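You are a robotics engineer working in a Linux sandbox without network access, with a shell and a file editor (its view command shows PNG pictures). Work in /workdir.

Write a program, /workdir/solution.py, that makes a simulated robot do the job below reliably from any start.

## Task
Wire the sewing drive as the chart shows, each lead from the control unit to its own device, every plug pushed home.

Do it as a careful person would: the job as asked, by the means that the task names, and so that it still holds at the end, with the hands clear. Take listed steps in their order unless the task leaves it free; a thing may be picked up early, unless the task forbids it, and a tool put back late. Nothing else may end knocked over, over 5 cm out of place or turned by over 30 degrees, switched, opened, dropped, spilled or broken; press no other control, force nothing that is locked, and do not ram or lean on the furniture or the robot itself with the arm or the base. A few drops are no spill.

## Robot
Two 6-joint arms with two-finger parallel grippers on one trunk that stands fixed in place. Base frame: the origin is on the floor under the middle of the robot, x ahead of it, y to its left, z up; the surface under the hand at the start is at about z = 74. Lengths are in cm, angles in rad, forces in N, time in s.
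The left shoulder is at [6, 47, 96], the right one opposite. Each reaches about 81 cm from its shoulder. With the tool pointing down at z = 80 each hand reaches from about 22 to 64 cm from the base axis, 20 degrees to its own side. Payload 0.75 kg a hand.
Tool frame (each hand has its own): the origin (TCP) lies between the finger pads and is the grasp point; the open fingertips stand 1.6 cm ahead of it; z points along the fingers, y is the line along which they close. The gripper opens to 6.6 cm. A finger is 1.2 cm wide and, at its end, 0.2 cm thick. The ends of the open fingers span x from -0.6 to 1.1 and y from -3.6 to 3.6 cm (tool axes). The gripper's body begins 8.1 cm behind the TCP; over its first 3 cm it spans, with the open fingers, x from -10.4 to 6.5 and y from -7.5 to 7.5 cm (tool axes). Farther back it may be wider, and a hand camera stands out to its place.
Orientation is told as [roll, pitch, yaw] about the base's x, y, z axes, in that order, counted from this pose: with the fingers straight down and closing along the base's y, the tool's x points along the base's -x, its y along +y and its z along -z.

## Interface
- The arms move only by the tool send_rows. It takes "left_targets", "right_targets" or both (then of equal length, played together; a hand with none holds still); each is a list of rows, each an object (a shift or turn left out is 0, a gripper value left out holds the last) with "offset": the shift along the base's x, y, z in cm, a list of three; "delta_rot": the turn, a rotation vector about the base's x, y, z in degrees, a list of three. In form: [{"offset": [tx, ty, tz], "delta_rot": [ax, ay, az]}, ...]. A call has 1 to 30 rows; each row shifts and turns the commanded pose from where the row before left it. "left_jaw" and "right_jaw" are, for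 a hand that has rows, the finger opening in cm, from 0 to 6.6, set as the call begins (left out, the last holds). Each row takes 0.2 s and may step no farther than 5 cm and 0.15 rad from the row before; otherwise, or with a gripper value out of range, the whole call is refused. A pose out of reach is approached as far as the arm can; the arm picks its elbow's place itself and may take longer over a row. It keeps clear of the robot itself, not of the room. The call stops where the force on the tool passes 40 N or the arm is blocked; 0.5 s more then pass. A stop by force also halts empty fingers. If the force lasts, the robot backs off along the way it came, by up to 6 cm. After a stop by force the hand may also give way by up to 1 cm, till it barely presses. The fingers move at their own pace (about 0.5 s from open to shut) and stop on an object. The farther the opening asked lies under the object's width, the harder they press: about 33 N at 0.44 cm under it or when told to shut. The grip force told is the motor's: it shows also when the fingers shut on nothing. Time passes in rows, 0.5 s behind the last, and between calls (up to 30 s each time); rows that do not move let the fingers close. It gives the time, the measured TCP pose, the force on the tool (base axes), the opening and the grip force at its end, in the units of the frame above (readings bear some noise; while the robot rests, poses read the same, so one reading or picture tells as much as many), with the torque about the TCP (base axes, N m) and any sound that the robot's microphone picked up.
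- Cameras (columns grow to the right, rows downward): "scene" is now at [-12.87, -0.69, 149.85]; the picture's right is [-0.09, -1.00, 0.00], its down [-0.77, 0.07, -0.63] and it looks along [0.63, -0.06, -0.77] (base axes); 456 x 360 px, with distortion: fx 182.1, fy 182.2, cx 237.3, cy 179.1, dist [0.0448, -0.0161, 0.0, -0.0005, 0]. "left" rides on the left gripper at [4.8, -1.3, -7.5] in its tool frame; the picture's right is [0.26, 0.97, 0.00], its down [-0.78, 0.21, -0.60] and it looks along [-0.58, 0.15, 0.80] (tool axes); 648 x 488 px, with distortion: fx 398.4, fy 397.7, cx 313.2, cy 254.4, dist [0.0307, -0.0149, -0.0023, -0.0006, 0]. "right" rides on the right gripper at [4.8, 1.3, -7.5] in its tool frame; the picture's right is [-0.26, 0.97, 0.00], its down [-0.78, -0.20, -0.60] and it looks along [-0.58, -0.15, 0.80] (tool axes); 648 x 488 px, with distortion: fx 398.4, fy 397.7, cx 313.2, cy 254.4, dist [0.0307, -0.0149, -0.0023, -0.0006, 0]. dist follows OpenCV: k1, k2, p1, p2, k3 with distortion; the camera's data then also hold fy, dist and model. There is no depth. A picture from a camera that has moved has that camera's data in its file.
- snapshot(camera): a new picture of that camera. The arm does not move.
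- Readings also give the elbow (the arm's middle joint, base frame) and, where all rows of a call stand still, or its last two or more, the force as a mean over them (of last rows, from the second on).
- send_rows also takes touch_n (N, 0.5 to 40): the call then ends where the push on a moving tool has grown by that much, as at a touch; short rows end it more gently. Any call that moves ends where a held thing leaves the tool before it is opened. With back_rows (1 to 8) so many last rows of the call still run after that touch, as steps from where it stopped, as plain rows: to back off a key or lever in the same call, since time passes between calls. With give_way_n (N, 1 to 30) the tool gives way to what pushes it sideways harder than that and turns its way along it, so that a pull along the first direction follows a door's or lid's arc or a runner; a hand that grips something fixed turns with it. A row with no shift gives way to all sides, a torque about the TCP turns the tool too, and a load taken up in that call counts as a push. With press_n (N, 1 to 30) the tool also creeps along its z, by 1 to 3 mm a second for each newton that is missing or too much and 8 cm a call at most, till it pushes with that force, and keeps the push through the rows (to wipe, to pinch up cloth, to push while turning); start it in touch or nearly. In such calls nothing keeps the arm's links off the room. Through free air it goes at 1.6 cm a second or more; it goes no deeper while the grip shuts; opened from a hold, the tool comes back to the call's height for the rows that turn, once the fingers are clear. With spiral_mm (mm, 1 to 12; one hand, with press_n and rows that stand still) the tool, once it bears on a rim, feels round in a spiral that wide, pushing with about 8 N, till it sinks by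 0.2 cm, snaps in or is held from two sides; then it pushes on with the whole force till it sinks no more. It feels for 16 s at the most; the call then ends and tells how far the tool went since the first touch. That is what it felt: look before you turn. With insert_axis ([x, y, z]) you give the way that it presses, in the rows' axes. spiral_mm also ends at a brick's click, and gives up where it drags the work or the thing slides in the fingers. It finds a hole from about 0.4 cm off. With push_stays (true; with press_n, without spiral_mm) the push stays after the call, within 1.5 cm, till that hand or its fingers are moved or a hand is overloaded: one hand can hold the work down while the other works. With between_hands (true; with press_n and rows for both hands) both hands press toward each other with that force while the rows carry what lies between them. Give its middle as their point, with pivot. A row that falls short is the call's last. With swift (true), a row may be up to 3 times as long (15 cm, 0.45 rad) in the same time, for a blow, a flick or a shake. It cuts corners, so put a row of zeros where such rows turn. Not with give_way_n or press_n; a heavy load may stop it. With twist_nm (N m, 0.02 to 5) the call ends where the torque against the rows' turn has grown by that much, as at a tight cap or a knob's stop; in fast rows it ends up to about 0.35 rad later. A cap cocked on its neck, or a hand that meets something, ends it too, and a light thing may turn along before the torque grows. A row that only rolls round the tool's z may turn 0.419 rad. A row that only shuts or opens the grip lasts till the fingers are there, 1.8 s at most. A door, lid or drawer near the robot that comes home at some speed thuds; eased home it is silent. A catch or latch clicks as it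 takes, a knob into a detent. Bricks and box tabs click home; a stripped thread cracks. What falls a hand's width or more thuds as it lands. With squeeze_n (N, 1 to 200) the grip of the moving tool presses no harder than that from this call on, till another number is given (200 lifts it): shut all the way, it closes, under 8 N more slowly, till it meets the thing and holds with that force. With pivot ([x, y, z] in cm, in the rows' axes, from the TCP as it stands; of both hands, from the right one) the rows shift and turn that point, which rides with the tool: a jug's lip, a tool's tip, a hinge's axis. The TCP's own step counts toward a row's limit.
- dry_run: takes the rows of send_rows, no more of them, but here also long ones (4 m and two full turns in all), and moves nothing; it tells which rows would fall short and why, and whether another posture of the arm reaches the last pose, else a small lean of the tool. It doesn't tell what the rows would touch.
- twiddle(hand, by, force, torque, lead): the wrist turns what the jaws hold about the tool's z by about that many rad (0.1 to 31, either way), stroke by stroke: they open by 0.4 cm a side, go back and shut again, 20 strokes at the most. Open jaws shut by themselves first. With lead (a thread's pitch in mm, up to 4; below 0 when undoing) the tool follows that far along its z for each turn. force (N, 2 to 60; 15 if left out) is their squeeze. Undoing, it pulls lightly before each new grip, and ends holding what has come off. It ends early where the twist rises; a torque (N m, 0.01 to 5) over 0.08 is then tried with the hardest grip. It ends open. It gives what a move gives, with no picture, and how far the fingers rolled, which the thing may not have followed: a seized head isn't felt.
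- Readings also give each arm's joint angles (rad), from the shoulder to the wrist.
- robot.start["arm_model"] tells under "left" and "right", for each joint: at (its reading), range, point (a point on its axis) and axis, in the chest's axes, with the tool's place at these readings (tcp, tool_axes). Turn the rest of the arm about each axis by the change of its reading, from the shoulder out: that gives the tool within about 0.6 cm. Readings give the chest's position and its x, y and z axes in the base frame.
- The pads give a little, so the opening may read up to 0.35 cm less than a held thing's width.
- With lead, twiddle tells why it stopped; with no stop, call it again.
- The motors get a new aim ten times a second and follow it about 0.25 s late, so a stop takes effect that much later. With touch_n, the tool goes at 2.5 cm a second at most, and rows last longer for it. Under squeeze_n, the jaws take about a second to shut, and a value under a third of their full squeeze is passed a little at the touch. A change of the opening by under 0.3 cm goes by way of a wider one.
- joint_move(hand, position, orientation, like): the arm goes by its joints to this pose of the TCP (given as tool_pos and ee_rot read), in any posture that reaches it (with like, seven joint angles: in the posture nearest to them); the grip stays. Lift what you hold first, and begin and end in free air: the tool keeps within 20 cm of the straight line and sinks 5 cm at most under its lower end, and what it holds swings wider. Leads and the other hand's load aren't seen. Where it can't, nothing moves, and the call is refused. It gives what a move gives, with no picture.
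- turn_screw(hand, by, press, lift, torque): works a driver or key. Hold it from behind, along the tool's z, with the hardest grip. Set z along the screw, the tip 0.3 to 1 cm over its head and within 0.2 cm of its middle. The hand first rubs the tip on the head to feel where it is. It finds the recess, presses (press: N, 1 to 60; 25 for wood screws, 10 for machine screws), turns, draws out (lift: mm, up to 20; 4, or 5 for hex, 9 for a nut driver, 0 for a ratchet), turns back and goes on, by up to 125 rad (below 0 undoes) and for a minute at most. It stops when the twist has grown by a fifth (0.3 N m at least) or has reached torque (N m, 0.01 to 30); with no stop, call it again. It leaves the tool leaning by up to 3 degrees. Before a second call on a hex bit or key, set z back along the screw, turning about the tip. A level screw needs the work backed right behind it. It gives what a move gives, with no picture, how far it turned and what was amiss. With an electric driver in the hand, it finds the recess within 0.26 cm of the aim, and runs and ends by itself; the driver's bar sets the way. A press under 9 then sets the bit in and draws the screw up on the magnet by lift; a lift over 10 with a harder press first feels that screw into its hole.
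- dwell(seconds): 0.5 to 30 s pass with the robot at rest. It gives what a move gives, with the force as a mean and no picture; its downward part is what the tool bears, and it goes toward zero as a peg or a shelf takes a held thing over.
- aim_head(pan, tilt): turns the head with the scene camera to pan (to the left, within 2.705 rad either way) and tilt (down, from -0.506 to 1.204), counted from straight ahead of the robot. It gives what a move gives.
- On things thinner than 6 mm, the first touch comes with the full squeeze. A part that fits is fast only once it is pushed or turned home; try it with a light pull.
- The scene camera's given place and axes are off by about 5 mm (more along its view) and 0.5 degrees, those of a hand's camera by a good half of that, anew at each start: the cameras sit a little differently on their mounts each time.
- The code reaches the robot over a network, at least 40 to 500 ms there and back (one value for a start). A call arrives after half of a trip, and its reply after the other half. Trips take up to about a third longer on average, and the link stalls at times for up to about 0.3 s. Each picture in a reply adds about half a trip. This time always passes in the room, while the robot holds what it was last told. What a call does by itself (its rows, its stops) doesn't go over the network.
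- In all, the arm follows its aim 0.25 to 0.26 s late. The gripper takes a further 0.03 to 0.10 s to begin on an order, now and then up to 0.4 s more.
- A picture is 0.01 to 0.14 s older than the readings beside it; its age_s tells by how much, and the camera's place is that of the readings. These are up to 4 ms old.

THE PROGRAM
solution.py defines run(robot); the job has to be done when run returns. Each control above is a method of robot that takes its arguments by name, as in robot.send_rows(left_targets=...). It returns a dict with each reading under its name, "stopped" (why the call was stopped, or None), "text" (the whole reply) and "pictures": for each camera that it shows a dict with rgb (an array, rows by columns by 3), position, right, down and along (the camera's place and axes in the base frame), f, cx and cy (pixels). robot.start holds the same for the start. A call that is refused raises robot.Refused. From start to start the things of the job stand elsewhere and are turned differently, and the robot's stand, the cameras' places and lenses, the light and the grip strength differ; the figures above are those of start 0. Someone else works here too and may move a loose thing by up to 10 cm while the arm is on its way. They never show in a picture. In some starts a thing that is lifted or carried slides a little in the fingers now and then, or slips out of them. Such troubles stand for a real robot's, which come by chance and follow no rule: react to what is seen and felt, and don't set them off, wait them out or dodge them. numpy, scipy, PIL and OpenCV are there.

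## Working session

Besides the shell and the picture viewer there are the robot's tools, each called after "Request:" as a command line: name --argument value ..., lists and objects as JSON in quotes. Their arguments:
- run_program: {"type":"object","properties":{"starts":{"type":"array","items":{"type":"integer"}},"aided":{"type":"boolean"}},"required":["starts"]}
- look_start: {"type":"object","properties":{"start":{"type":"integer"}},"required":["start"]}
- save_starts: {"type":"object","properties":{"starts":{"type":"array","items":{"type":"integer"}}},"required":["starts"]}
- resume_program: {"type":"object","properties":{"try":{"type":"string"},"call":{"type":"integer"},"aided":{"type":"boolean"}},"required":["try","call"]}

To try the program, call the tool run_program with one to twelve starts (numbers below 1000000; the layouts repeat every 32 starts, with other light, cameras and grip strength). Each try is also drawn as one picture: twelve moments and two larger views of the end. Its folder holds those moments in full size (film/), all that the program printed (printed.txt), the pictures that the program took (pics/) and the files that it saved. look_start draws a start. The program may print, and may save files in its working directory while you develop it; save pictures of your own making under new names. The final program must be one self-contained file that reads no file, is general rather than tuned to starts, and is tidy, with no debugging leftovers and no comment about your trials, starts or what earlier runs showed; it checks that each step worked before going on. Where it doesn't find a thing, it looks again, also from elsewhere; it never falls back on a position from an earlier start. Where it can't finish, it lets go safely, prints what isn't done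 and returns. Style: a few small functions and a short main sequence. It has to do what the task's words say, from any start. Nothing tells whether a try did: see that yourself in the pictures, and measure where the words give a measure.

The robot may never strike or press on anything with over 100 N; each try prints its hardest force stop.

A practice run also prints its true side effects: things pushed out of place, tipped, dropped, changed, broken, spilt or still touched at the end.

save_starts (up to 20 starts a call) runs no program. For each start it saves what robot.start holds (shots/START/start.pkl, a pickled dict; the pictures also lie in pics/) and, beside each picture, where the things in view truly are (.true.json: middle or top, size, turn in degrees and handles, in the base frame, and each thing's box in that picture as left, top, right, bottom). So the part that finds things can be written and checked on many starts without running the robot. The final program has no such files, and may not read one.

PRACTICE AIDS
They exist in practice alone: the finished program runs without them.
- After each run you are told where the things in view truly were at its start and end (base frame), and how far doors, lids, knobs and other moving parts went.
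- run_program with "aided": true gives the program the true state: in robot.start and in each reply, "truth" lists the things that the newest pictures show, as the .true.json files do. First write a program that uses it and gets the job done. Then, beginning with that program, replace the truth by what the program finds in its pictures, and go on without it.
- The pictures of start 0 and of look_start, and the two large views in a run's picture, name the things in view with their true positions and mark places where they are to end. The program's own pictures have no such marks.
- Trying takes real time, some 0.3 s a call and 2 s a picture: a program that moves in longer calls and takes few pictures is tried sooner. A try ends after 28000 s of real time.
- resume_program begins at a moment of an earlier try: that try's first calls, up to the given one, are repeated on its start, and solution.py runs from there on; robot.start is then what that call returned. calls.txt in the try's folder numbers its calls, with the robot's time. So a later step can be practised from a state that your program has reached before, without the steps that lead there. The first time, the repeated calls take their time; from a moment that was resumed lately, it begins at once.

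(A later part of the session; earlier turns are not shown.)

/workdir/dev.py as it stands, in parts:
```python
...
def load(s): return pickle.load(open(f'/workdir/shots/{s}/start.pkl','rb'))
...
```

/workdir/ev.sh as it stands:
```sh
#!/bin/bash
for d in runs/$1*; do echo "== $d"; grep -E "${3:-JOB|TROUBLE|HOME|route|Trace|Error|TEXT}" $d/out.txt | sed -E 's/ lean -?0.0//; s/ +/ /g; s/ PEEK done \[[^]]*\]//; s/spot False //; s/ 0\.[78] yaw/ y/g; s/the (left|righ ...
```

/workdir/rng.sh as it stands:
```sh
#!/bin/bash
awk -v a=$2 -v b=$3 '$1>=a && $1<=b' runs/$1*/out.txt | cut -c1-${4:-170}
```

Request:
run_program --starts '[0,1,3,4,6,7,9,10]' --aided true

```text
start 0: the program ran to its end; ended at 2147 s after 1136 calls; force stops 12, the hardest at 50 N; side effects: none; picture: runs/021_start0/film.png
truly, at the start (base frame, cm): yellow lead middle [39.9, -23.1, 74.3]; yellow plug middle [36.1, -36.6, 74.7], turned 172.0 degrees; yellow plug middle [39.9, -37.1, 74.7], turned 172.0 degrees; red lead middle [32.7, -40.9, 74.3]; red plug middle [25.5, -30.2, 74.7], turned 26.0 degrees; red plug middle [28.9, -28.5, 74.7], turned 25.0 degrees; blue lead middle [45.7, 16.1, 74.3]; blue plug middle [42.0, 4.8, 74.7], turned 147.0 degrees; blue plug middle [45.2, 2.8, 74.7], turned 147.0 degrees; green lead middle [32.2, 25.0, 74.3]; green plug middle [28.0, 38.3, 74.7], turned 10.0 degrees; green plug middle [31.8, 39.0, 74.7], turned 10.0 degrees; white lead middle [31.1, -18.2, 74.3]; white plug middle [37.5, -7.0, 74.7], turned -38.0 degrees; white plug middle [40.5, -9.3, 74.7], turned -38.0 degrees; wiring chart middle [64.9, -11.5, 87.3], turned -90.0 degrees
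truly, at the end (base frame, cm): yellow lead middle [39.9, 11.4, 77.4]; yellow plug middle [46.9, 30.0, 77.2], turned 91.0 degrees; red lead middle [40.6, 2.0, 76.0]; red plug middle [45.9, 15.5, 77.2], turned -90.0 degrees; red plug middle [45.9, -2.7, 77.1], turned -92.0 degrees; blue lead middle [41.0, -10.9, 76.7]; blue plug middle [46.0, -7.0, 77.2], turned 90.0 degrees; blue plug middle [46.1, -26.9, 77.2], turned -93.0 degrees; green lead middle [38.8, -23.8, 77.6]; green plug middle [46.9, -37.5, 77.2], turned 89.0 degrees; white lead middle [36.6, -30.3, 75.5]; white plug middle [45.9, -46.4, 77.2], turned -91.0 degrees
the white plug is not seen between the fingers as it should be
the fingers did not close on the red plug alone
the right arm fell short: something holds it back
the right arm fell short: something holds it back
the red plug sits too awkwardly in the fingers
the left arm fell short: stopped in row 3 (left hand): the force on the tool passed its limit at 40 N (the readings are from after the stop); the commanded pose is now the measured one
the left arm fell short: stopped in row 3 (left hand): the force on the tool passed its limit at 41 N (the readings are from after the stop); the commanded pose is now the measured one
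the left arm fell short: stopped in row 3 (left hand): the force on the tool passed its limit at 40 N (the readings are from after the stop); the commanded pose is now the measured one
the red plug is no longer where it was seen
the left arm fell short: stopped in row 17 (left hand): the held thing left the tool; the commanded pose is now the measured one
the green plug sits too awkwardly in the fingers
the right arm fell short: stopped in row 6 (right hand): the force on the tool passed its limit at 40 N (the readings are from after the stop); the commanded pose is now the measured one
the blue plug is no longer where it was seen
all plugs are home

start 1: the program ran to its end; ended at 1602 s after 904 calls; force stops 12, the hardest at 51 N; side effects: none; picture: runs/021_start1/film.png
truly, at the start (base frame, cm): yellow lead middle [38.9, -20.2, 74.4]; yellow plug middle [41.8, -33.2, 74.7], turned -157.0 degrees; yellow plug middle [45.5, -33.0, 74.7], turned -156.0 degrees; red lead middle [32.6, -17.7, 74.3]; red plug middle [30.8, -5.4, 74.7], turned -17.0 degrees; red plug middle [36.5, -4.7, 74.7], turned 4.0 degrees; blue lead middle [37.3, 30.2, 74.4]; blue plug middle [34.6, 17.3, 74.7], turned 171.0 degrees; blue plug middle [37.5, 17.2, 74.7], turned 174.0 degrees; green lead middle [34.8, 33.6, 74.3]; green plug middle [37.2, 47.5, 74.7], turned -17.0 degrees; green plug middle [40.7, 46.0, 74.8], turned -16.0 degrees; white lead middle [28.8, -5.9, 74.3]; white plug middle [32.0, 4.8, 74.7], turned 2.0 degrees; white plug middle [35.8, 5.0, 74.7], turned 2.0 degrees; wiring chart middle [64.9, -1.5, 87.3], turned -90.0 degrees
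truly, at the end (base frame, cm): yellow lead middle [35.6, 24.8, 75.4]; yellow plug middle [46.9, 11.4, 77.2], turned -90.0 degrees; yellow plug middle [46.9, 40.0, 77.2], turned -89.0 degrees; red lead middle [35.3, 17.2, 77.3]; red plug middle [45.8, 7.3, 77.1], turned 88.0 degrees; red plug middle [45.8, 25.4, 77.2], turned -89.0 degrees; blue lead middle [35.4, -7.1, 75.8]; blue plug middle [46.0, 2.9, 77.2], turned -89.0 degrees; blue plug middle [46.1, -17.0, 77.2], turned -90.0 degrees; green lead middle [38.6, -16.3, 75.3]; green plug middle [47.0, -1.2, 77.2], turned -90.0 degrees; green plug middle [47.0, -27.5, 77.2], turned -90.0 degrees; white lead middle [38.0, -21.3, 76.0]; white plug middle [45.9, -5.4, 77.2], turned -90.0 degrees; white plug middle [45.9, -36.5, 77.2], turned 91.0 degrees
the yellow plug does not come out of its socket
the green plug does not come out of its socket
all plugs are home

start 3: the program ran to its end; ended at 981 s after 530 calls; force stops 0; side effects: sd red lead a on the floor; picture: runs/021_start3/film.png
truly, at the start (base frame, cm): yellow lead middle [48.4, -23.1, 74.3]; yellow plug middle [46.0, -36.6, 74.7], turned 172.0 degrees; yellow plug middle [49.7, -37.1, 74.7], turned 172.0 degrees; red lead middle [32.1, -34.4, 74.3]; red plug middle [28.6, -21.9, 74.7], turned 7.0 degrees; red plug middle [32.4, -21.5, 74.7], turned 7.0 degrees; blue lead middle [47.3, 29.6, 74.3]; blue plug middle [41.0, 18.0, 74.7], turned 160.0 degrees; blue plug middle [44.6, 16.7, 74.7], turned 160.0 degrees; green lead middle [38.7, 26.7, 74.3]; green plug middle [36.2, 39.8, 74.7], turned 15.0 degrees; green plug middle [39.9, 40.8, 74.7], turned 15.0 degrees; white lead middle [36.2, -6.9, 74.3]; white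 plug middle [28.8, 3.7, 74.7], turned 26.0 degrees; white plug middle [32.3, 5.4, 74.7], turned 26.0 degrees
truly, at the end (base frame, cm): yellow lead middle [41.6, 20.3, 76.1]; yellow plug middle [52.0, 35.0, 77.2], turned -90.0 degrees; yellow plug middle [51.9, 6.4, 77.2], turned -110.0 degrees; blue lead middle [41.2, -11.5, 75.3]; blue plug middle [51.1, -2.0, 77.2], turned 91.0 degrees; blue plug middle [51.1, -22.0, 77.2], turned -91.0 degrees; green lead middle [42.6, -16.4, 76.3]; green plug middle [51.9, -32.5, 77.2], turned -89.0 degrees; green plug middle [52.0, -6.2, 77.2], turned -90.0 degrees; white lead middle [41.4, -25.3, 76.0]; white plug middle [51.0, -10.4, 77.2], turned -90.0 degrees; white plug middle [50.9, -41.5, 77.3], turned 97.0 degrees
the yellow plug points the other way
the yellow plug points the other way
the red lead is not in the motor socket of the control unit
the red lead is not in the motor socket of the device

start 4: the program ran to its end; ended at 1395 s after 834 calls; force stops 11, the hardest at 54 N; side effects: none; picture: runs/021_start4/film.png
truly, at the start (base frame, cm): yellow lead middle [41.6, -21.4, 74.3]; yellow plug middle [45.1, -35.4, 74.7], turned -158.0 degrees; yellow plug middle [48.7, -32.9, 74.7], turned -163.0 degrees; red lead middle [41.3, -14.3, 74.5]; red plug middle [41.8, -1.6, 74.7], turned -7.0 degrees; red plug middle [45.5, -1.9, 74.7], turned -11.0 degrees; blue lead middle [37.2, 40.4, 74.3]; blue plug middle [39.4, 27.5, 74.7], turned -162.0 degrees; blue plug middle [43.0, 28.6, 74.7], turned -162.0 degrees; green lead middle [47.4, 43.5, 74.3]; green plug middle [42.6, 56.6, 74.7], turned 13.0 degrees; green plug middle [46.3, 57.4, 74.7], turned 13.0 degrees;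 white lead middle [27.9, -3.6, 74.2]; white plug middle [32.9, 8.3, 74.7], turned -31.0 degrees; white plug middle [36.1, 6.4, 74.7], turned -31.0 degrees; wiring chart middle [69.9, 3.5, 87.3], turned -90.0 degrees
truly, at the end (base frame, cm): yellow lead middle [41.4, 30.5, 76.8]; yellow plug middle [51.9, 45.0, 77.2], turned -90.0 degrees; yellow plug middle [51.9, 16.4, 77.2], turned 90.0 degrees; red lead middle [44.3, 25.3, 75.7]; red plug middle [50.8, 30.5, 77.2], turned -89.0 degrees; red plug middle [50.9, 12.4, 77.2], turned 86.0 degrees; blue lead middle [40.6, -2.2, 75.3]; blue plug middle [51.0, 8.0, 77.2], turned -89.0 degrees; blue plug middle [51.1, -11.9, 77.2], turned -91.0 degrees; green lead middle [42.6, -9.6, 77.0]; green plug middle [51.9, 3.8, 77.2], turned -90.0 degrees; green plug middle [51.9, -22.5, 77.2], turned 90.0 degrees; white lead middle [41.4, -16.1, 75.3]; white plug middle [50.9, -0.4, 77.2], turned -89.0 degrees; white plug middle [50.9, -31.5, 77.2], turned -91.0 degrees
the fingers did not close on the red plug alone
the green plug sits too awkwardly in the fingers
all plugs are home

start 6: the program ran to its end; ended at 2744 s after 1417 calls; force stops 3, the hardest at 42 N; side effects: none; picture: runs/021_start6/film.png
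truly, at the start (base frame, cm): yellow lead middle [47.8, -17.6, 74.4]; yellow plug middle [44.4, -31.0, 74.7], turned 177.0 degrees; yellow plug middle [48.1, -31.7, 74.7], turned 178.0 degrees; red lead middle [33.8, -40.5, 74.3]; red plug middle [32.3, -27.6, 74.7], turned -1.0 degrees; red plug middle [36.1, -27.7, 74.7], turned -1.0 degrees; blue lead middle [41.5, 30.8, 74.3]; blue plug middle [39.9, 17.8, 74.7], turned -179.0 degrees; blue plug middle [43.7, 17.9, 74.7], turned -179.0 degrees; green lead middle [26.9, 12.1, 74.2]; green plug middle [28.7, 25.9, 74.7], turned -15.0 degrees; green plug middle [32.4, 24.9, 74.7], turned -15.0 degrees; white lead middle [43.5, -14.2, 74.3]; white plug middle [38.8, -2.0, 74.7], turned 13.0 degrees; white plug middle [42.2, -1.6, 74.7], turned 13.0 degrees
truly, at the end (base frame, cm): yellow lead middle [42.7, 22.5, 76.9]; yellow plug middle [52.0, 35.0, 77.2], turned -90.0 degrees; yellow plug middle [52.0, 6.4, 77.2], turned 90.0 degrees; red lead middle [39.0, 11.2, 75.1]; red plug middle [50.9, 20.5, 77.2], turned -90.0 degrees; red plug middle [50.9, 2.3, 77.2], turned -92.0 degrees; blue lead middle [41.6, -10.2, 75.5]; blue plug middle [51.1, -2.0, 77.2], turned -89.0 degrees; blue plug middle [51.0, -21.9, 77.2], turned -90.0 degrees; green lead middle [41.8, -19.7, 77.8]; green plug middle [51.9, -32.5, 77.2], turned 90.0 degrees; green plug middle [51.9, -6.2, 77.2], turned -90.0 degrees; white lead middle [41.2, -25.9, 76.0]; white plug middle [50.9, -10.3, 77.2], turned 90.0 degrees; white plug middle [51.0, -41.5, 77.2], turned -89.0 degrees
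the white plug is no longer where it was seen
the white plug is no longer where it was seen
the white plug does not go into the lamp socket of the device
the blue plug points the other way
the right arm fell short: stopped in row 1 (right hand): the force on the tool passed its limit at 42 N (the readings are from after the stop); the commanded pose is now the measured one
the right arm fell short: something holds it back
the right arm fell short: something holds it back
the fingers did not close on the white plug alone
the white plug points the other way
the white plug sits too awkwardly in the fingers
the right arm fell short: stopped in row 21 (right hand): the held thing left the tool; the commanded pose is now the measured one
the white plug is no longer where it was seen
the blue plug is not seen between the fingers as it should be
all plugs are home

start 7: the program ran to its end; ended at 1578 s after 830 calls; force stops 4, the hardest at 40 N; side effects: none; picture: runs/021_start7/film.png
truly, at the start (base frame, cm): yellow lead middle [33.3, -14.6, 74.3]; yellow plug middle [40.5, -26.7, 74.7], turned -142.0 degrees; yellow plug middle [43.3, -24.2, 74.7], turned -142.0 degrees; red lead middle [31.9, -26.5, 74.3]; red plug middle [24.3, -16.1, 74.7], turned 28.0 degrees; red plug middle [27.6, -14.3, 74.7], turned 28.0 degrees; blue lead middle [38.1, 35.9, 74.4]; blue plug middle [39.9, 25.5, 74.7], turned -155.0 degrees; blue plug middle [43.3, 27.1, 74.7], turned -155.0 degrees; green lead middle [33.4, 32.4, 74.3]; green plug middle [32.7, 46.4, 74.7], turned -5.0 degrees; green plug middle [36.5, 46.1, 74.7], turned -5.0 degrees; white lead middle [33.3, -4.4, 74.4]; white plug middle [30.4, 8.1, 74.7], turned 9.0 degrees; white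 plug middle [33.7, 8.6, 74.7], turned 5.0 degrees; wiring chart middle [64.1, -4.6, 87.3], turned -88.0 degrees
truly, at the end (base frame, cm): yellow lead middle [38.2, 25.6, 75.6]; yellow plug middle [46.8, 40.0, 77.2], turned -89.0 degrees; yellow plug middle [46.9, 11.4, 77.2], turned -90.0 degrees; blue lead middle [45.5, -7.0, 76.8]; blue plug middle [46.1, -17.0, 77.1], turned -90.0 degrees; blue plug middle [45.9, 3.0, 77.2], turned -90.0 degrees; green lead middle [37.8, -15.0, 76.2]; green plug middle [47.0, -1.2, 77.2], turned -90.0 degrees; green plug middle [46.9, -27.5, 77.2], turned -90.0 degrees; white lead middle [36.8, -21.0, 75.3]; white plug middle [46.0, -5.4, 77.2], turned 90.0 degrees; white plug middle [45.9, -36.4, 77.2], turned -91.0 degrees
the right arm fell short: out of reach
the right arm fell short: out of reach
the right arm fell short: out of reach
the right arm fell short: out of reach
the yellow plug sits too awkwardly in the fingers
the white plug is not seen between the fingers as it should be
the red lead is not in the motor socket of the control unit
the red lead is not in the motor socket of the device

start 9: the program ran to its end; ended at 2128 s after 1318 calls; force stops 12, the hardest at 51 N; side effects: none; picture: runs/021_start9/film.png
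truly, at the start (base frame, cm): yellow lead middle [38.0, -27.1, 74.7]; yellow plug middle [41.7, -39.1, 74.7], turned -154.0 degrees; yellow plug middle [45.1, -37.4, 74.7], turned -154.0 degrees; red lead middle [31.0, -32.0, 74.3]; red plug middle [34.4, -19.5, 74.7], turned -23.0 degrees; red plug middle [37.8, -21.0, 74.7], turned -23.0 degrees; blue lead middle [38.1, 21.3, 74.3]; blue plug middle [39.1, 8.2, 74.7], turned -167.0 degrees; blue plug middle [42.8, 9.1, 74.7], turned -167.0 degrees; green lead middle [35.7, 4.3, 74.3]; green plug middle [26.0, 14.3, 74.7], turned 36.0 degrees; green plug middle [29.1, 16.6, 74.7], turned 36.0 degrees; white lead middle [32.1, -17.5, 74.3]; white plug middle [38.6, -7.5, 74.7], turned -22.0 degrees; white plug middle [42.1, -8.9, 74.7], turned -22.0 degrees; wiring chart middle [64.9, -16.5, 87.3], turned -90.0 degrees
truly, at the end (base frame, cm): yellow lead middle [38.6, -27.2, 74.8]; yellow plug middle [41.8, -39.6, 74.7], turned -160.0 degrees; yellow plug middle [45.2, -37.6, 74.7], turned -155.0 degrees; red lead middle [30.7, -32.1, 74.3]; red plug middle [35.2, -20.5, 74.7], turned -32.0 degrees; red plug middle [37.9, -21.0, 74.7], turned -28.0 degrees; blue lead middle [34.1, -30.9, 77.1]; blue plug middle [33.1, -19.0, 75.2], turned 126.0 degrees; blue plug middle [46.0, -32.0, 77.2], turned 90.0 degrees; green lead middle [35.1, 3.3, 74.3]; green plug middle [26.0, 14.3, 74.7], turned 36.0 degrees; green plug middle [30.4, 16.1, 74.7], turned 24.0 degrees; white lead middle [33.3, -19.5, 74.3]; white plug middle [40.0, -10.0, 74.7], turned -19.0 degrees; white plug middle [41.8, -9.3, 74.7], turned -19.0 degrees
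the blue plug sits too awkwardly in the fingers
the fingers did not close on the blue plug alone
the fingers did not close on the blue plug alone
the fingers did not close on the blue plug alone
the fingers did not close on the blue plug alone
the fingers did not close on the blue plug alone
the fingers did not close on the blue plug alone
the fingers did not close on the blue plug alone
the fingers did not close on the blue plug alone
the fingers did not close on the blue plug alone
the fingers did not close on the blue plug alone
the blue plug is no longer where it was seen
the blue plug is no longer where it was seen
the blue plug is no longer where it was seen
the yellow lead is not in the pedal socket of the control unit
the yellow lead is not in the pedal socket of the device
the red lead is not in the motor socket of the control unit
the red lead is not in the motor socket of the device
the blue lead is not in the panel socket of the control unit
the green lead is not in the needle socket of the control unit
the green lead is not in the needle socket of the device
the white lead is not in the lamp socket of the control unit
the white lead is not in the lamp socket of the device

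start 10: the program ran to its end; ended at 1096 s after 597 calls; force stops 0; side effects: none; picture: runs/021_start10/film.png
truly, at the start (base frame, cm): yellow lead middle [47.6, -15.1, 74.3]; yellow plug middle [42.5, -27.9, 74.7], turned 162.0 degrees; yellow plug middle [46.1, -29.1, 74.7], turned 162.0 degrees; red lead middle [37.7, -40.1, 74.3]; red plug middle [33.5, -27.9, 74.7], turned 11.0 degrees; red plug middle [37.2, -27.2, 74.7], turned 10.0 degrees; blue lead middle [35.5, 25.7, 74.3]; blue plug middle [34.9, 12.3, 74.7], turned -175.0 degrees; blue plug middle [38.5, 13.1, 74.7], turned -169.0 degrees; green lead middle [36.8, 26.3, 74.4]; green plug middle [30.5, 39.7, 74.8], turned 19.0 degrees; green plug middle [34.5, 39.0, 74.8], turned 21.0 degrees; white lead middle [37.8, -4.9, 74.3]; white plug middle [43.6, 6.7, 74.7], turned -35.0 degrees; white plug middle [46.7, 4.5, 74.7], turned -35.0 degrees
truly, at the end (base frame, cm): yellow lead middle [44.4, 20.9, 75.4]; yellow plug middle [51.8, 35.0, 77.2], turned -89.0 degrees; yellow plug middle [51.8, 6.4, 77.2], turned 88.0 degrees; red lead middle [46.4, 14.4, 76.5]; red plug middle [50.8, 20.4, 77.1], turned -89.0 degrees; red plug middle [50.9, 2.2, 77.2], turned 89.0 degrees; blue lead middle [41.2, -12.5, 75.3]; blue plug middle [51.1, -2.0, 77.2], turned -89.0 degrees; blue plug middle [51.0, -21.9, 77.2], turned -92.0 degrees; green lead middle [40.1, -19.9, 75.7]; green plug middle [51.9, -6.2, 77.2], turned -89.0 degrees; white lead middle [43.8, -26.0, 75.4]; white plug middle [50.8, -41.4, 77.2], turned -93.0 degrees; white plug middle [50.8, -10.4, 77.2], turned -89.0 degrees
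the yellow plug sits too awkwardly in the fingers
all plugs are home
```

```bash
cd /workdir && ./ev.sh 021_start3 200 "JOB|TROUBLE|HOME|route|PEEK|put down" | head -24; ./ev.sh 021_start7 200 "JOB|TROUBLE|HOME|route|PEEK|put down" | head -40
```

```text
== runs/021_start3
46 JOB left blue cost 15.8 grasp 4.3 -0.10 pitch 35 from (-7.9 18.9 y -109) spot (-9.0 -6.0 y -30) to None
54 put down (-9.0 -6.0 y -30) 0.00
64 JOB right blue cost 8.9 grasp 5.4 -0.10 pitch 10 from (-11.1 -7.3 y -60) spot (-12.0 -40.0 y -98) to -20.00
74 PEEK up [11. 8. 7.] b(-7.3 -11.5 7.5 y-112 t16) b(-10.5 -4.1 54.0 y77 t148)
79 PEEK on [-13. -8. -5.] b(-10.8 -34.5 1.0 y-109 t90) b(-6.7 -5.7 29.8 y85 t118)
108 HOME blue -20.00 b(-12.7 -34.6 0.7 y87 t90) b(-1.4 -20.0 3.1 y-1 t92)
110 JOB right blue cost 2.6 grasp 0.6 -0.10 pitch 40 from (-12.6 -34.3 y -90) to 0.00
147 HOME blue 0.00 b(-1.4 0.0 3.2 y-180 t90) b(-1.4 -20.0 3.1 y-1 t92)
156 JOB right red cost 17.2 grasp 5.1 -0.10 pitch 35 from (-19.9 -19.5 y 90) spot (-18.0 16.0 y 59) to None
164 put down (-18.0 16.0 y 59) 0.00
190 JOB right yellow cost 17.2 grasp 4.1 -0.10 pitch 20 back from (-6.4 -33.6 y -100) spot (-10.5 2.0 y -59) to None
198 put down (-10.5 2.0 y -59) 0.00
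207 JOB left yellow cost 3.2 grasp 1.2 -0.10 pitch 20 from (-6.4 5.1 y 0) spot (-12.0 6.0 y -95) to 37.00
216 PEEK up [ 5. -8. 1.] y(-7.8 3.7 55.6 y-84 t150) y(-13.2 1.7 8.1 y73 t5)
220 PEEK on [-9. 2. -4.] y(-4.6 33.0 27.1 y-29 t90) y(-13.1 11.2 0.7 y92 t90)
256 HOME yellow 37.00 y(-0.5 37.0 3.2 y0 t90) y(-13.6 11.5 0.7 y-93 t90)
258 JOB left yellow cost 1.5 grasp 0.3 -0.10 pitch 35 from (-13.6 12.5 y -90) to 8.40
260 TROUBLE the yellow plug points the other way
266 JOB left yellow cost 6.3 grasp 4.4 0.35 pitch 20 crossed from (-13.5 12.5 y 90) to 8.40
268 TROUBLE the yellow plug points the other way
274 JOB left yellow cost 5.8 grasp 4.4 -0.55 pitch 28 from (-13.5 12.4 y -89) to 8.40
318 HOME yellow 8.40 y(-0.5 37.0 3.2 y0 t90) y(-0.6 8.4 3.2 y-21 t90)
323 JOB right white cost 4.9 grasp 4.1 -0.10 pitch 20 from (-23.7 5.9 y 119) spot (-12.0 -40.0 y -95) to -8.40
== runs/021_start7
39 JOB left blue cost 16.0 grasp 5.0 -0.10 pitch 40 from (-4.2 24.3 y -60) spot (-10.0 20.0 y 92) to 0.00
49 PEEK up [ 0. 0. -7.] b(-8.2 27.5 5.4 y28 t13) b(-9.1 21.4 48.7 y-92 t89)
52 PEEK on [-10. 12. -1.] b(-6.8 23.5 1.0 y82 t75) b(-7.7 -10.3 28.1 y-89 t114)
82 HOME blue 0.00 b(-6.8 23.5 1.0 y82 t75) b(-0.3 3.7 3.1 y0 t91)
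88 JOB left blue cost 11.3 grasp 2.4 -0.55 pitch 20 crossed from (-8.5 19.5 y 80) spot (-9.0 -6.7 y -59) to None
98 put down (-9.0 -6.7 y -59) 0.00
107 JOB right blue cost 15.6 grasp 0.6 -0.10 pitch 10 side from (-8.4 -7.8 1.0 yaw -40) spot (-9.0 -14.7 y -59) to None
114 put down (-9.0 -14.7 y -59) 0.85
123 JOB right blue cost 14.8 grasp 2.3 -0.10 pitch 10 back crossed from (-9.3 -16.0 y -140) spot (-9.0 -6.7 y -59) to None
131 put down (-9.0 -6.7 y 180) -0.85
138 JOB right blue cost 1.5 grasp 1.5 -0.10 pitch 0 from (-8.8 -4.3 y 149) to -20.00
146 put down (-9.0 -4.3 y 0) 0.85
155 JOB right blue cost 3.7 grasp 2.8 -0.10 pitch 20 crossed from (-5.2 -2.8 y 20) to -20.00
163 put down (-9.0 -10.5 y -59) -0.85
163 route 18 3.76
166 TROUBLE short: out of reach
167 put down (-9.0 -16.3 y -59) -0.85
167 route 18 2.05
170 put down (-9.0 -15.0 y -59) -0.85
170 route 18 2.00
175 route 18 0.03
180 JOB right blue cost 1.3 grasp 1.3 0.35 pitch 10 from (-4.9 -9.1 y -10) to -20.00
187 put down (-16.5 -3.1 y 180) -0.85
194 JOB right blue cost 5.0 grasp 5.0 -0.10 pitch 0 from (-15.0 -4.8 y -130) to -20.00
198 TROUBLE short: out of reach
205 JOB right blue cost 8.2 grasp 1.8 -0.55 pitch 40 from (-1.5 0.0 3.2 yaw 0) spot (-12.0 -32.0 y -95) to 0.00
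227 PEEK up [12. 15. 7.] b(-11.4 5.5 8.9 y-39 t44) b(-8.4 8.7 49.9 y81 t125)
231 PEEK on [-11. -15. -4.] b(-9.8 -18.7 1.0 y-142 t90) b(-6.0 5.5 26.0 y80 t83)
267 HOME blue 0.00 b(-10.0 -18.3 1.2 y-142 t90) b(-0.4 3.9 3.1 y-4 t92)
275 JOB right blue cost 14.9 grasp 5.1 -0.10 pitch 0 back crossed from (-10.0 -22.2 y -140) spot (-9.0 -14.7 y -59) to None
283 put down (-9.0 -14.7 y -90) 0.85
289 JOB right blue cost 21.8 grasp 6.0 0.90 pitch 0 back crossed side from (-12.1 -17.7 1.0 yaw -130) spot (-9.0 -20.7 y 0) to None
297 put down (-9.0 -20.7 y 0) -0.85
305 JOB right blue cost 17.5 grasp 1.0 -0.10 pitch 10 side from (-8.7 -20.2 1.0 yaw -50) spot (-9.0 -22.7 y -90) to None
312 put down (-9.0 -22.7 y -90) 0.85
321 JOB right blue cost 2.7 grasp 2.7 -0.10 pitch 10 crossed from (-8.1 -19.0 y -60) to -20.00
355 HOME blue -20.00 b(-1.0 -16.3 3.1 y0 t91) b(-0.5 3.7 3.2 y-1 t91)
360 JOB right yellow cost 13.2 grasp 4.1 -0.10 pitch 20 from (-7.6 -28.9 y -50) spot (-9.0 1.3 y 59) to None
368 put down (-9.0 1.3 y 59) 0.00
```

```bash
cd /workdir && for d in runs/021*; do echo "== ${d##*_}"; awk '/JOB/{c=$4; j=$0} /hoist/{h=$0} /PEEK on|HOME/{ if (c=="red"||c=="blue") { if ($0 ~ /PEEK on/) {print h; on=1; print} else if (on) {print; on=0} } }' $d/out.txt | sed -E "s/PEEK (on|done) \[[^]]*\]//; s/hoist \['[^']*', //; s/\] \[.*//; s/ +/ /g; s/ [gyw]\([^)]*\)//g" | cut -c1-130; done
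```

```text
== start0
198 '(-12.6 13.3 53.1 yaw 96) pitch 95', '(-9.3 -17.6 29.7 yaw -83) pitch 19'
204 b(-10.5 -16.8 29.4 y99 t112) b(-9.0 3.2 0.7 y-63 t90)
229 HOME blue -20.00 b(-1.4 -19.9 3.2 y0 t91) b(-9.2 3.0 0.7 y-71 t90)
280 '(-17.8 -17.9 48.5 yaw -111) pitch 19', '(-4.7 15.1 29.7 yaw -111) pitch 50'
287 r(-16.6 -6.7 0.7 y-113 t90) r(-4.9 16.5 27.9 y68 t113)
314 HOME red 4.20 r(-13.8 -7.9 0.7 y87 t90) r(-1.6 4.2 3.2 y1 t91)
414 '(-10.3 40.9 48.5 yaw 91) pitch 35', '(-9.2 4.5 27.6 yaw 91) pitch 35'
421 r(-7.3 23.2 0.7 y72 t90) r(-8.4 3.5 26.9 y-90 t81) b(-11.9 28.3 2.6 y-167 t19) b(-12.2 19.5 1.8 y-73 t60)
469 HOME red 4.20 r(-10.3 22.5 1.0 y59 t92) r(-1.6 4.2 3.2 y0 t90)
523 '(-10.2 40.9 48.4 yaw 91) pitch 35', '(-9.2 4.5 27.5 yaw 91) pitch 35'
530 r(-8.1 28.2 0.7 y116 t89) r(-8.7 3.2 26.7 y-89 t86)
557 HOME red 4.20 r(-8.3 27.9 0.7 y133 t90) r(-1.6 4.2 3.2 y0 t89)
== start1
60 '(-12.5 -10.9 52.6 yaw -96) pitch 95', '(-9.3 19.7 29.7 yaw 83) pitch 20'
67 r(-11.6 -3.4 1.1 y100 t74) r(-10.0 19.1 29.4 y-96 t114)
91 HOME red 22.50 r(-11.6 -3.4 1.1 y100 t74) r(-1.7 22.5 3.2 y0 t90)
659 '(-15.7 -44.3 52.8 yaw -105) pitch 50', '(-5.6 -7.7 30.7 yaw -105) pitch 35'
666 b(-15.7 -37.6 0.7 y-79 t90) b(-5.6 -7.1 29.8 y76 t125)
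693 HOME blue -20.00 b(-14.1 -36.4 0.7 y-5 t90) b(-1.4 -20.0 3.1 y0 t92)
== start10
142 '(-19.3 5.7 53.3 yaw 111) pitch 95', '(-7.6 -23.6 28.9 yaw -68) pitch 20'
148 b(-15.7 -1.7 0.7 y-71 t90) b(-8.7 -23.2 28.5 y112 t101)
178 HOME blue -20.00 b(-17.7 -2.5 0.7 y99 t90) b(-1.5 -20.0 3.1 y0 t92)
499 '(-15.8 46.5 52.4 yaw 105) pitch 65', '(-5.3 9.5 30.1 yaw 105) pitch 35'
507 r(-5.2 9.2 29.1 y-75 t123) r(-10.3 37.9 1.0 y84 t90)
531 HOME red 22.50 r(-1.7 22.5 3.1 y-1 t92) r(-9.3 37.6 0.7 y-113 t90)
== start3
71 '(-12.9 -46.1 53.1 yaw -98) pitch 80', '(-7.0 -6.5 30.0 yaw -98) pitch 35'
79 b(-10.8 -34.5 1.0 y-109 t90) b(-6.7 -5.7 29.8 y85 t118)
108 HOME blue -20.00 b(-12.7 -34.6 0.7 y87 t90) b(-1.4 -20.0 3.1 y-1 t92)
== start4
94 '(-12.6 -9.6 52.7 yaw -96) pitch 95', '(-9.1 21.4 29.0 yaw 83) pitch 19'
100 r(-9.6 20.9 28.6 y-96 t101) r(-11.8 3.5 0.7 y82 t90)
125 HOME red 22.50 r(-1.7 22.5 3.2 y0 t91) r(-11.8 4.2 0.7 y83 t90)
396 '(-10.2 23.3 50.4 yaw 92) pitch 50', '(-8.4 -12.8 30.0 yaw 92) pitch 65'
403 b(-8.4 -14.3 29.1 y-88 t119) b(-11.7 22.9 1.5 y83 t63)
434 HOME blue 0.00 b(-1.5 0.0 3.2 y-1 t90) b(-12.1 23.5 1.0 y51 t85)
== start6
330 '(-19.3 5.7 53.2 yaw 111) pitch 95', '(-7.5 -23.6 28.9 yaw -68) pitch 20'
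336 b(-16.1 -5.2 0.7 y-77 t90) b(-8.6 -23.5 27.7 y113 t102)
363 HOME blue -20.00 b(-18.1 -6.0 0.7 y106 t90) b(-1.5 -20.0 3.2 y0 t91)
457 '(-12.3 41.7 51.4 yaw 95) pitch 65', '(-9.0 4.1 28.7 yaw 95) pitch 35'
464 r(-13.9 35.6 0.8 y102 t85) r(-8.7 3.7 27.4 y-86 t97)
489 HOME red 4.20 r(-14.1 34.8 0.7 y82 t90) r(-1.6 4.2 3.1 y0 t92)
== start7
46 '(-10.1 22.7 49.1 yaw 92) pitch 35', '(-8.3 -13.1 29.7 yaw 92) pitch 65'
52 b(-6.8 23.5 1.0 y82 t75) b(-7.7 -10.3 28.1 y-89 t114)
82 HOME blue 0.00 b(-6.8 23.5 1.0 y82 t75) b(-0.3 3.7 3.1 y0 t91)
224 '(-12.2 -35.3 48.1 yaw -95) pitch 19', '(-8.7 1.3 27.7 yaw -95) pitch 35'
231 b(-9.8 -18.7 1.0 y-142 t90) b(-6.0 5.5 26.0 y80 t83)
267 HOME blue 0.00 b(-10.0 -18.3 1.2 y-142 t90) b(-0.4 3.9 3.1 y-4 t92)
== start9
77 '(-16.0 10.6 53.4 yaw -77) pitch 80', '(-8.8 -21.0 29.6 yaw -77) pitch 19'
82 b(-9.0 -20.8 29.8 y102 t110) b(-16.0 -1.6 0.9 y-60 t82)
269 '(-16.0 10.4 53.3 yaw -77) pitch 80', '(-8.7 -21.1 29.7 yaw -77) pitch 19'
275 b(-13.7 -3.6 1.3 y29 t95) b(-9.0 -20.6 29.1 y-77 t103)
300 HOME blue -20.00 b(-13.7 -3.6 1.3 y29 t94) b(-1.5 -20.0 3.3 y-180 t88)
350 '(-15.9 10.5 53.2 yaw -77) pitch 80', '(-8.7 -21.1 29.6 yaw -77) pitch 19'
355 b(-13.7 -4.5 1.0 y32 t90) b(-8.8 -20.4 29.5 y-78 t110)
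379 HOME blue -20.00 b(-13.7 -4.5 1.0 y32 t90) b(-1.5 -20.0 3.2 y-180 t89)
466 '(-13.0 -57.2 52.9 yaw 83) pitch 50', '(-9.3 -22.6 29.8 yaw 83) pitch 19'
473 b(-2.4 -35.0 1.5 y-8 t76) b(-9.2 -23.5 28.9 y83 t110)
498 HOME blue -20.00 b(-2.3 -35.4 1.6 y-58 t68) b(-1.5 -20.0 3.2 y-180 t90)
596 '(-16.3 8.5 53.2 yaw -75) pitch 80', '(-8.4 -23.1 29.5 yaw -75) pitch 19'
601 b(-12.3 -3.9 1.7 y20 t64) b(-8.7 -22.6 29.0 y-75 t110)
626 HOME blue -20.00 b(-12.3 -4.0 1.6 y31 t68) b(-1.4 -20.0 3.2 y-180 t90)
718 '(-16.3 8.5 53.1 yaw -75) pitch 80', '(-8.4 -23.1 29.4 yaw -75) pitch 19'
723 b(-14.9 -6.0 1.3 y-142 t83) b(-9.1 -22.3 29.1 y-74 t111)
747 HOME blue -20.00 b(-14.9 -6.0 1.3 y-142 t83) b(-1.5 -20.0 3.2 y-180 t89)
779 '(-16.4 6.3 53.2 yaw -74) pitch 80', '(-7.8 -25.0 29.6 yaw -74) pitch 19'
784 b(-14.0 -6.7 1.4 y145 t90) b(-8.6 -24.1 29.2 y-73 t110)
809 HOME blue -20.00 b(-13.8 -5.8 1.6 y8 t90) b(-1.4 -20.0 3.2 y-180 t90)
881 '(-16.2 8.5 53.3 yaw -75) pitch 80', '(-8.4 -23.0 29.6 yaw -75) pitch 19'
886 b(-12.0 -4.9 1.4 y-142 t89) b(-9.3 -22.3 29.5 y-74 t111)
911 HOME blue -20.00 b(-11.7 -5.3 1.4 y6 t90) b(-1.4 -20.0 3.2 y-180 t90)
951 '(-16.3 6.2 53.6 yaw -74) pitch 80', '(-7.8 -24.7 30.0 yaw -74) pitch 19'
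957 b(-13.2 -5.8 1.4 y-144 t85) b(-8.5 -24.1 29.2 y-74 t111)
984 HOME blue -20.00 b(-13.6 -5.4 1.3 y-143 t99) b(-1.5 -20.0 3.2 y-180 t89)
1000 '(-16.2 6.5 53.5 yaw -74) pitch 80', '(-7.7 -24.6 29.7 yaw -74) pitch 19'
1006 b(-15.7 -9.9 1.2 y-114 t90) b(-8.6 -24.0 29.0 y-74 t110)
1032 HOME blue -20.00 b(-15.7 -10.0 1.2 y-123 t90) b(-1.5 -20.0 3.2 y-180 t90)
1095 '(-16.3 6.5 53.4 yaw -74) pitch 80', '(-7.7 -24.7 29.6 yaw -74) pitch 19'
1101 b(-13.8 -6.3 1.6 y-145 t77) b(-8.3 -24.1 29.1 y-74 t110)
1127 HOME blue -20.00 b(-13.9 -6.2 1.4 y-143 t90) b(-1.4 -20.0 3.2 y-180 t90)
1147 '(-16.4 6.4 53.3 yaw -74) pitch 80', '(-7.8 -24.8 29.6 yaw -74) pitch 19'
1153 b(-9.2 -5.8 1.7 y174 t63) b(-8.4 -24.1 29.1 y-73 t110)
1180 HOME blue -20.00 b(-8.2 -4.8 1.0 y-117 t90) b(-1.4 -20.0 3.2 y-180 t90)
1227 '(-16.2 6.1 53.6 yaw -74) pitch 80', '(-7.8 -24.7 30.1 yaw -74) pitch 19'
1233 b(-13.7 -6.2 1.5 y-144 t78) b(-8.2 -24.0 29.0 y-74 t111)
1259 HOME blue -20.00 b(-13.7 -6.2 1.4 y34 t91) b(-1.5 -20.0 3.2 y-180 t90)
1279 '(-16.5 6.4 53.1 yaw -74) pitch 80', '(-7.8 -25.0 29.5 yaw -74) pitch 19'
1284 b(-13.9 -6.7 1.8 y-122 t77) b(-8.0 -24.2 29.2 y-73 t110)
1310 HOME blue -20.00 b(-14.4 -7.0 1.2 y-144 t91) b(-1.5 -20.0 3.2 y-180 t89)
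```

```bash
cd /workdir && ./rng.sh 021_start3 150 192 210 | grep -v -E "push|ends"; ls runs/021_start3/peeks | tr '\n' ' '; python - <<'EOF'
import pickle,glob,numpy as np,sys
sys.path.insert(0,'/workdir')
for run in ('021_start3','021_start7'):
    last=None
    for f in sorted(glob.glob('/workdir/runs/%s/shots/*.pkl'%run)):
        s=pickle.load(open(f,'rb'))
        if s['bench'] is None: continue
        r=[(t['name'][4],tuple(np.round(np.array(t['centre'])-s['bench'][:3,3]).astype(int).tolist())) for t in s['truth'] or [] if t['name'].startswith('red')]
        if r and r!=last: print(run[-1],s['n'],r);last=r
EOF
```

```text
151    look right True (-21.1 -17.3 18.0 yaw -179) jump [ 0.04  0.05 -0.02 -0.01  0.04 -0.01] rt 448
153    look right True (-15.0 -3.8 17.4 yaw 179) jump [0.02 0.03 0.02 0.02 0.05 0.03] rt 472
156    look left True (-20.3 13.3 17.0 yaw -178) jump [-0.03 -0.04 -0.02  0.08 -0.04  0.04] rt 501
156    plugs [('y', '(-2.7 -34.2 0.8 yaw -100)', 0.83), ('y', '(-6.4 -33.6 0.8 yaw -100)', 0.8), ('r', '(-19.9 -19.5 0.7 yaw 90)', 0.84), ('r', '(-23.8 -19.9 0.7 yaw 100)', 0.82), ('g', '(-12.4 41.9 0.8 yaw 109
156 JOB right red cost 17.2 grasp 5.1 -0.10 pitch 35  lean -0.0   from (-19.9 -19.5 0.7 yaw 90) spot (-18.0 16.0 0.7 yaw 59) to None
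159    look right False (-21.2 -20.7 3.8 yaw -90) jump [-0.01 -0.   -0.03  0.06  0.06 -0.07] rt 524
159 hover fit 0.85 [-0.17  0.1  -0.1   0.49  0.04  5.74] vs truth [-0.04  0.06 -0.1 ] pitch -0.5 yaw -0.2
163 down [-0.07 -0.05 -0.02 -0.41  0.01  0.42]
164 width 1.95
164 put down (-18.0 16.0 0.7 yaw 59) 0.00
171    TEXT heard: thud, thud
173    look left True (-20.4 13.9 16.5 yaw -178) jump [-0.05 -0.04 -0.    0.08 -0.04  0.02] rt 578
175    look left True (-15.3 12.2 20.8 yaw -179) jump [-0.   -0.02  0.05  0.04  0.05  0.04] rt 583
177    look left True (-15.2 26.0 21.6 yaw -179) jump [-0.01 -0.01  0.    0.02  0.04  0.06] rt 588
180    look right True (-14.5 -8.1 20.0 yaw 178) jump [ 0.07  0.04  0.    0.02  0.06 -0.04] rt 609
183    look left True (-15.6 43.1 20.3 yaw -178) jump [-0.01 -0.02  0.    0.06  0.03 -0.02] rt 630
186    look right True (-14.5 -22.4 19.8 yaw 179) jump [ 0.05  0.04  0.01  0.    0.11 -0.03] rt 643
188    look right True (-14.2 -39.6 21.3 yaw -179) jump [ 0.06 -0.06 -0.    0.17  0.04  0.32] rt 651
188 CHECKPOINT cpu 90
190    look right True (-20.9 4.7 17.1 yaw -179) jump [ 0.01  0.02  0.01  0.07 -0.07 -0.07] rt 682
190    plugs [('y', '(-2.7 -34.0 0.8 yaw -100)', 0.86), ('y', '(-6.4 -33.6 0.8 yaw -100)', 0.75), ('g', '(-12.3 41.9 0.8 yaw 100)', 0.82), ('g', '(-16.2 41.0 0.8 yaw 109)', 0.81), ('w', '(-23.8 5.9 0.8 yaw 119)
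190 JOB right yellow cost 17.2 grasp 4.1 -0.10 pitch 20 back lean 0.0   from (-6.4 -33.6 0.8 yaw -100) spot (-10.5 2.0 0.8 yaw -59) to None
0074_up.png 0079_on.png 0108_done.png 0147_done.png 0216_up.png 0220_on.png 0256_done.png 0318_done.png 0333_up.png 0338_on.png 0364_done.png 0400_done.png 0430_up.png 0435_on.png 0470_done.png 0514_done.png 0530_end.png 3 7 [('l', (-20, -32, 0)), ('p', (-24, -20, 1)), ('p', (-20, -20, 1))]
3 119 [('l', (-20, -32, 0)), ('p', (-24, -20, 1)), ('p', (-20, -19, 1))]
3 173 [('l', (-40, 21, -69)), ('p', (-27, 22, -73)), ('p', (-33, 12, -69))]
3 405 [('l', (-40, 21, -69))]
7 3 [('l', (-15, -26, 0)), ('p', (-22, -15, 1)), ('p', (-19, -14, 1))]
7 612 [('l', (-15, -26, 0)), ('p', (-22, -16, 1)), ('p', (-19, -13, 1))]
7 687 [('l', (-25, -18, -70)), ('p', (-31, -4, -68)), ('p', (-32, -10, -68))]
```

```bash
cd /workdir && ./rng.sh 021_start7 640 692 210 | grep -v -E "push|ends"; sed -n '164,172p' runs/021_start3/calls.txt | tr '\n' ';'; grep -n "TEXT" runs/021*/out.txt | grep -i "thud" | cut -c1-120
```

```text
643 down [ 0.1   0.08 -0.    0.05 -0.43 -0.08]
644 width 1.39
646    look right False (-8.0 -38.6 6.8 yaw -164) jump [ 0.    0.    0.01 -0.09  0.1   0.03] rt 2257
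646 hold fit False 0.75 [ 0.    0.02 -0.03 -0.11 -3.34 -1.  ] vs truth [ 0.62 -3.94 -0.03] pitch -3.0 yaw 3.6 1.39
649    look right False (-5.6 -38.7 4.2 yaw -165) jump [-0.    0.02  0.02 -0.02  0.01 -0.03] rt 2268
649 hold fit False 0.72 [ 0.01 -0.01 -0.02 -0.12 -0.54  0.04] vs truth [ 0.57 -3.82 -0.07] pitch 1.0 yaw 2.5 1.39
656 at rim [-0.02 -0.07  0.02 -0.15  0.04 -0.31] room 0.59 [-5.8 -3.7  3.1]
668    look right True (-3.0 -37.4 8.3 yaw -166) jump [-0.03 -0.    0.02 -0.02  0.07 -0.03] rt 2304
668 home fit white -39.50 0.62 [ 0.07  0.    0.    3.91 -1.5  -0.18] vs truth [ 0.64 -3.82 -0.12] pitch 0.5 yaw 2.8
669 HOME white -39.50 PEEK done [ 6.  3. -7.] w(-0.7 -4.7 3.2 y-180 t90) w(-1.9 -35.6 3.3 y-1 t88)
669 CHECKPOINT cpu 112
671    look right True (-20.4 -16.2 16.9 yaw 174) jump [ 0.01  0.02  0.02  0.05  0.1  -0.03] rt 2318
673    look right True (-14.3 -8.8 17.6 yaw 176) jump [ 0.04 -0.02 -0.02  0.05  0.06  0.06] rt 2330
673    plugs [('r', '(-23.2 -19.5 0.7 yaw 119)', 0.84), ('r', '(-20.1 -17.1 0.7 yaw 119)', 0.82), ('g', '(-15.9 41.3 0.8 yaw 109)', 0.85), ('g', '(-11.1 42.2 0.8 yaw 90)', 0.84)]
673 JOB right red cost 12.2 grasp 4.1 -0.10 pitch 20  lean -0.0   from (-20.1 -17.1 0.7 yaw 119) spot (-18.0 -4.7 0.7 yaw 59) to None
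676    look right False (-20.1 -18.8 5.2 yaw -61) jump [ 0.03 -0.01 -0.01 -0.05  0.02  0.02] rt 2348
676 hover fit 0.92 [ 0.07 -0.   -0.04  0.15 -0.57 -4.15] vs truth [-3.15 -1.8  -0.04] pitch 0.1 yaw 1.8
680 down [ 0.29 -0.16 -0.09 -0.8   0.04 -1.55]
681 width 1.86
681 put down (-18.0 -4.7 0.7 yaw 59) 0.00
685    TEXT heard: thud, thud
687    look right True (-19.2 -1.7 17.1 yaw 179) jump [ 0.04 -0.02 -0.01  0.07  0.06 -0.02] rt 2401
689    look right True (-14.7 -9.1 20.5 yaw 179) jump [ 0.01 -0.03  0.02 -0.01  0.05 -0.05] rt 2409
692    look left True (-15.0 3.6 19.6 yaw -178) jump [ 0.02 -0.03 -0.03  0.27  0.11 -0.09] rt 2446
164 357.7 s send_rows;165 364.4 s send_rows;166 371.1 s send_rows;167 372.7 s send_rows;168 373.7 s send_rows;169 376.0 s send_rows;170 377.7 s send_rows;171 384.1 s send_rows;172 388.4 s send_rows;runs/021_start0/out.txt:372:501    TEXT heard: thud | stopped in row 17 (left hand): the held thing left the tool; the c
runs/021_start3/out.txt:114:171    TEXT heard: thud, thud
runs/021_start6/out.txt:724:976    TEXT heard: thud | stopped in row 21 (right hand): the held thing left the tool; the 
runs/021_start7/out.txt:514:685    TEXT heard: thud, thud
```

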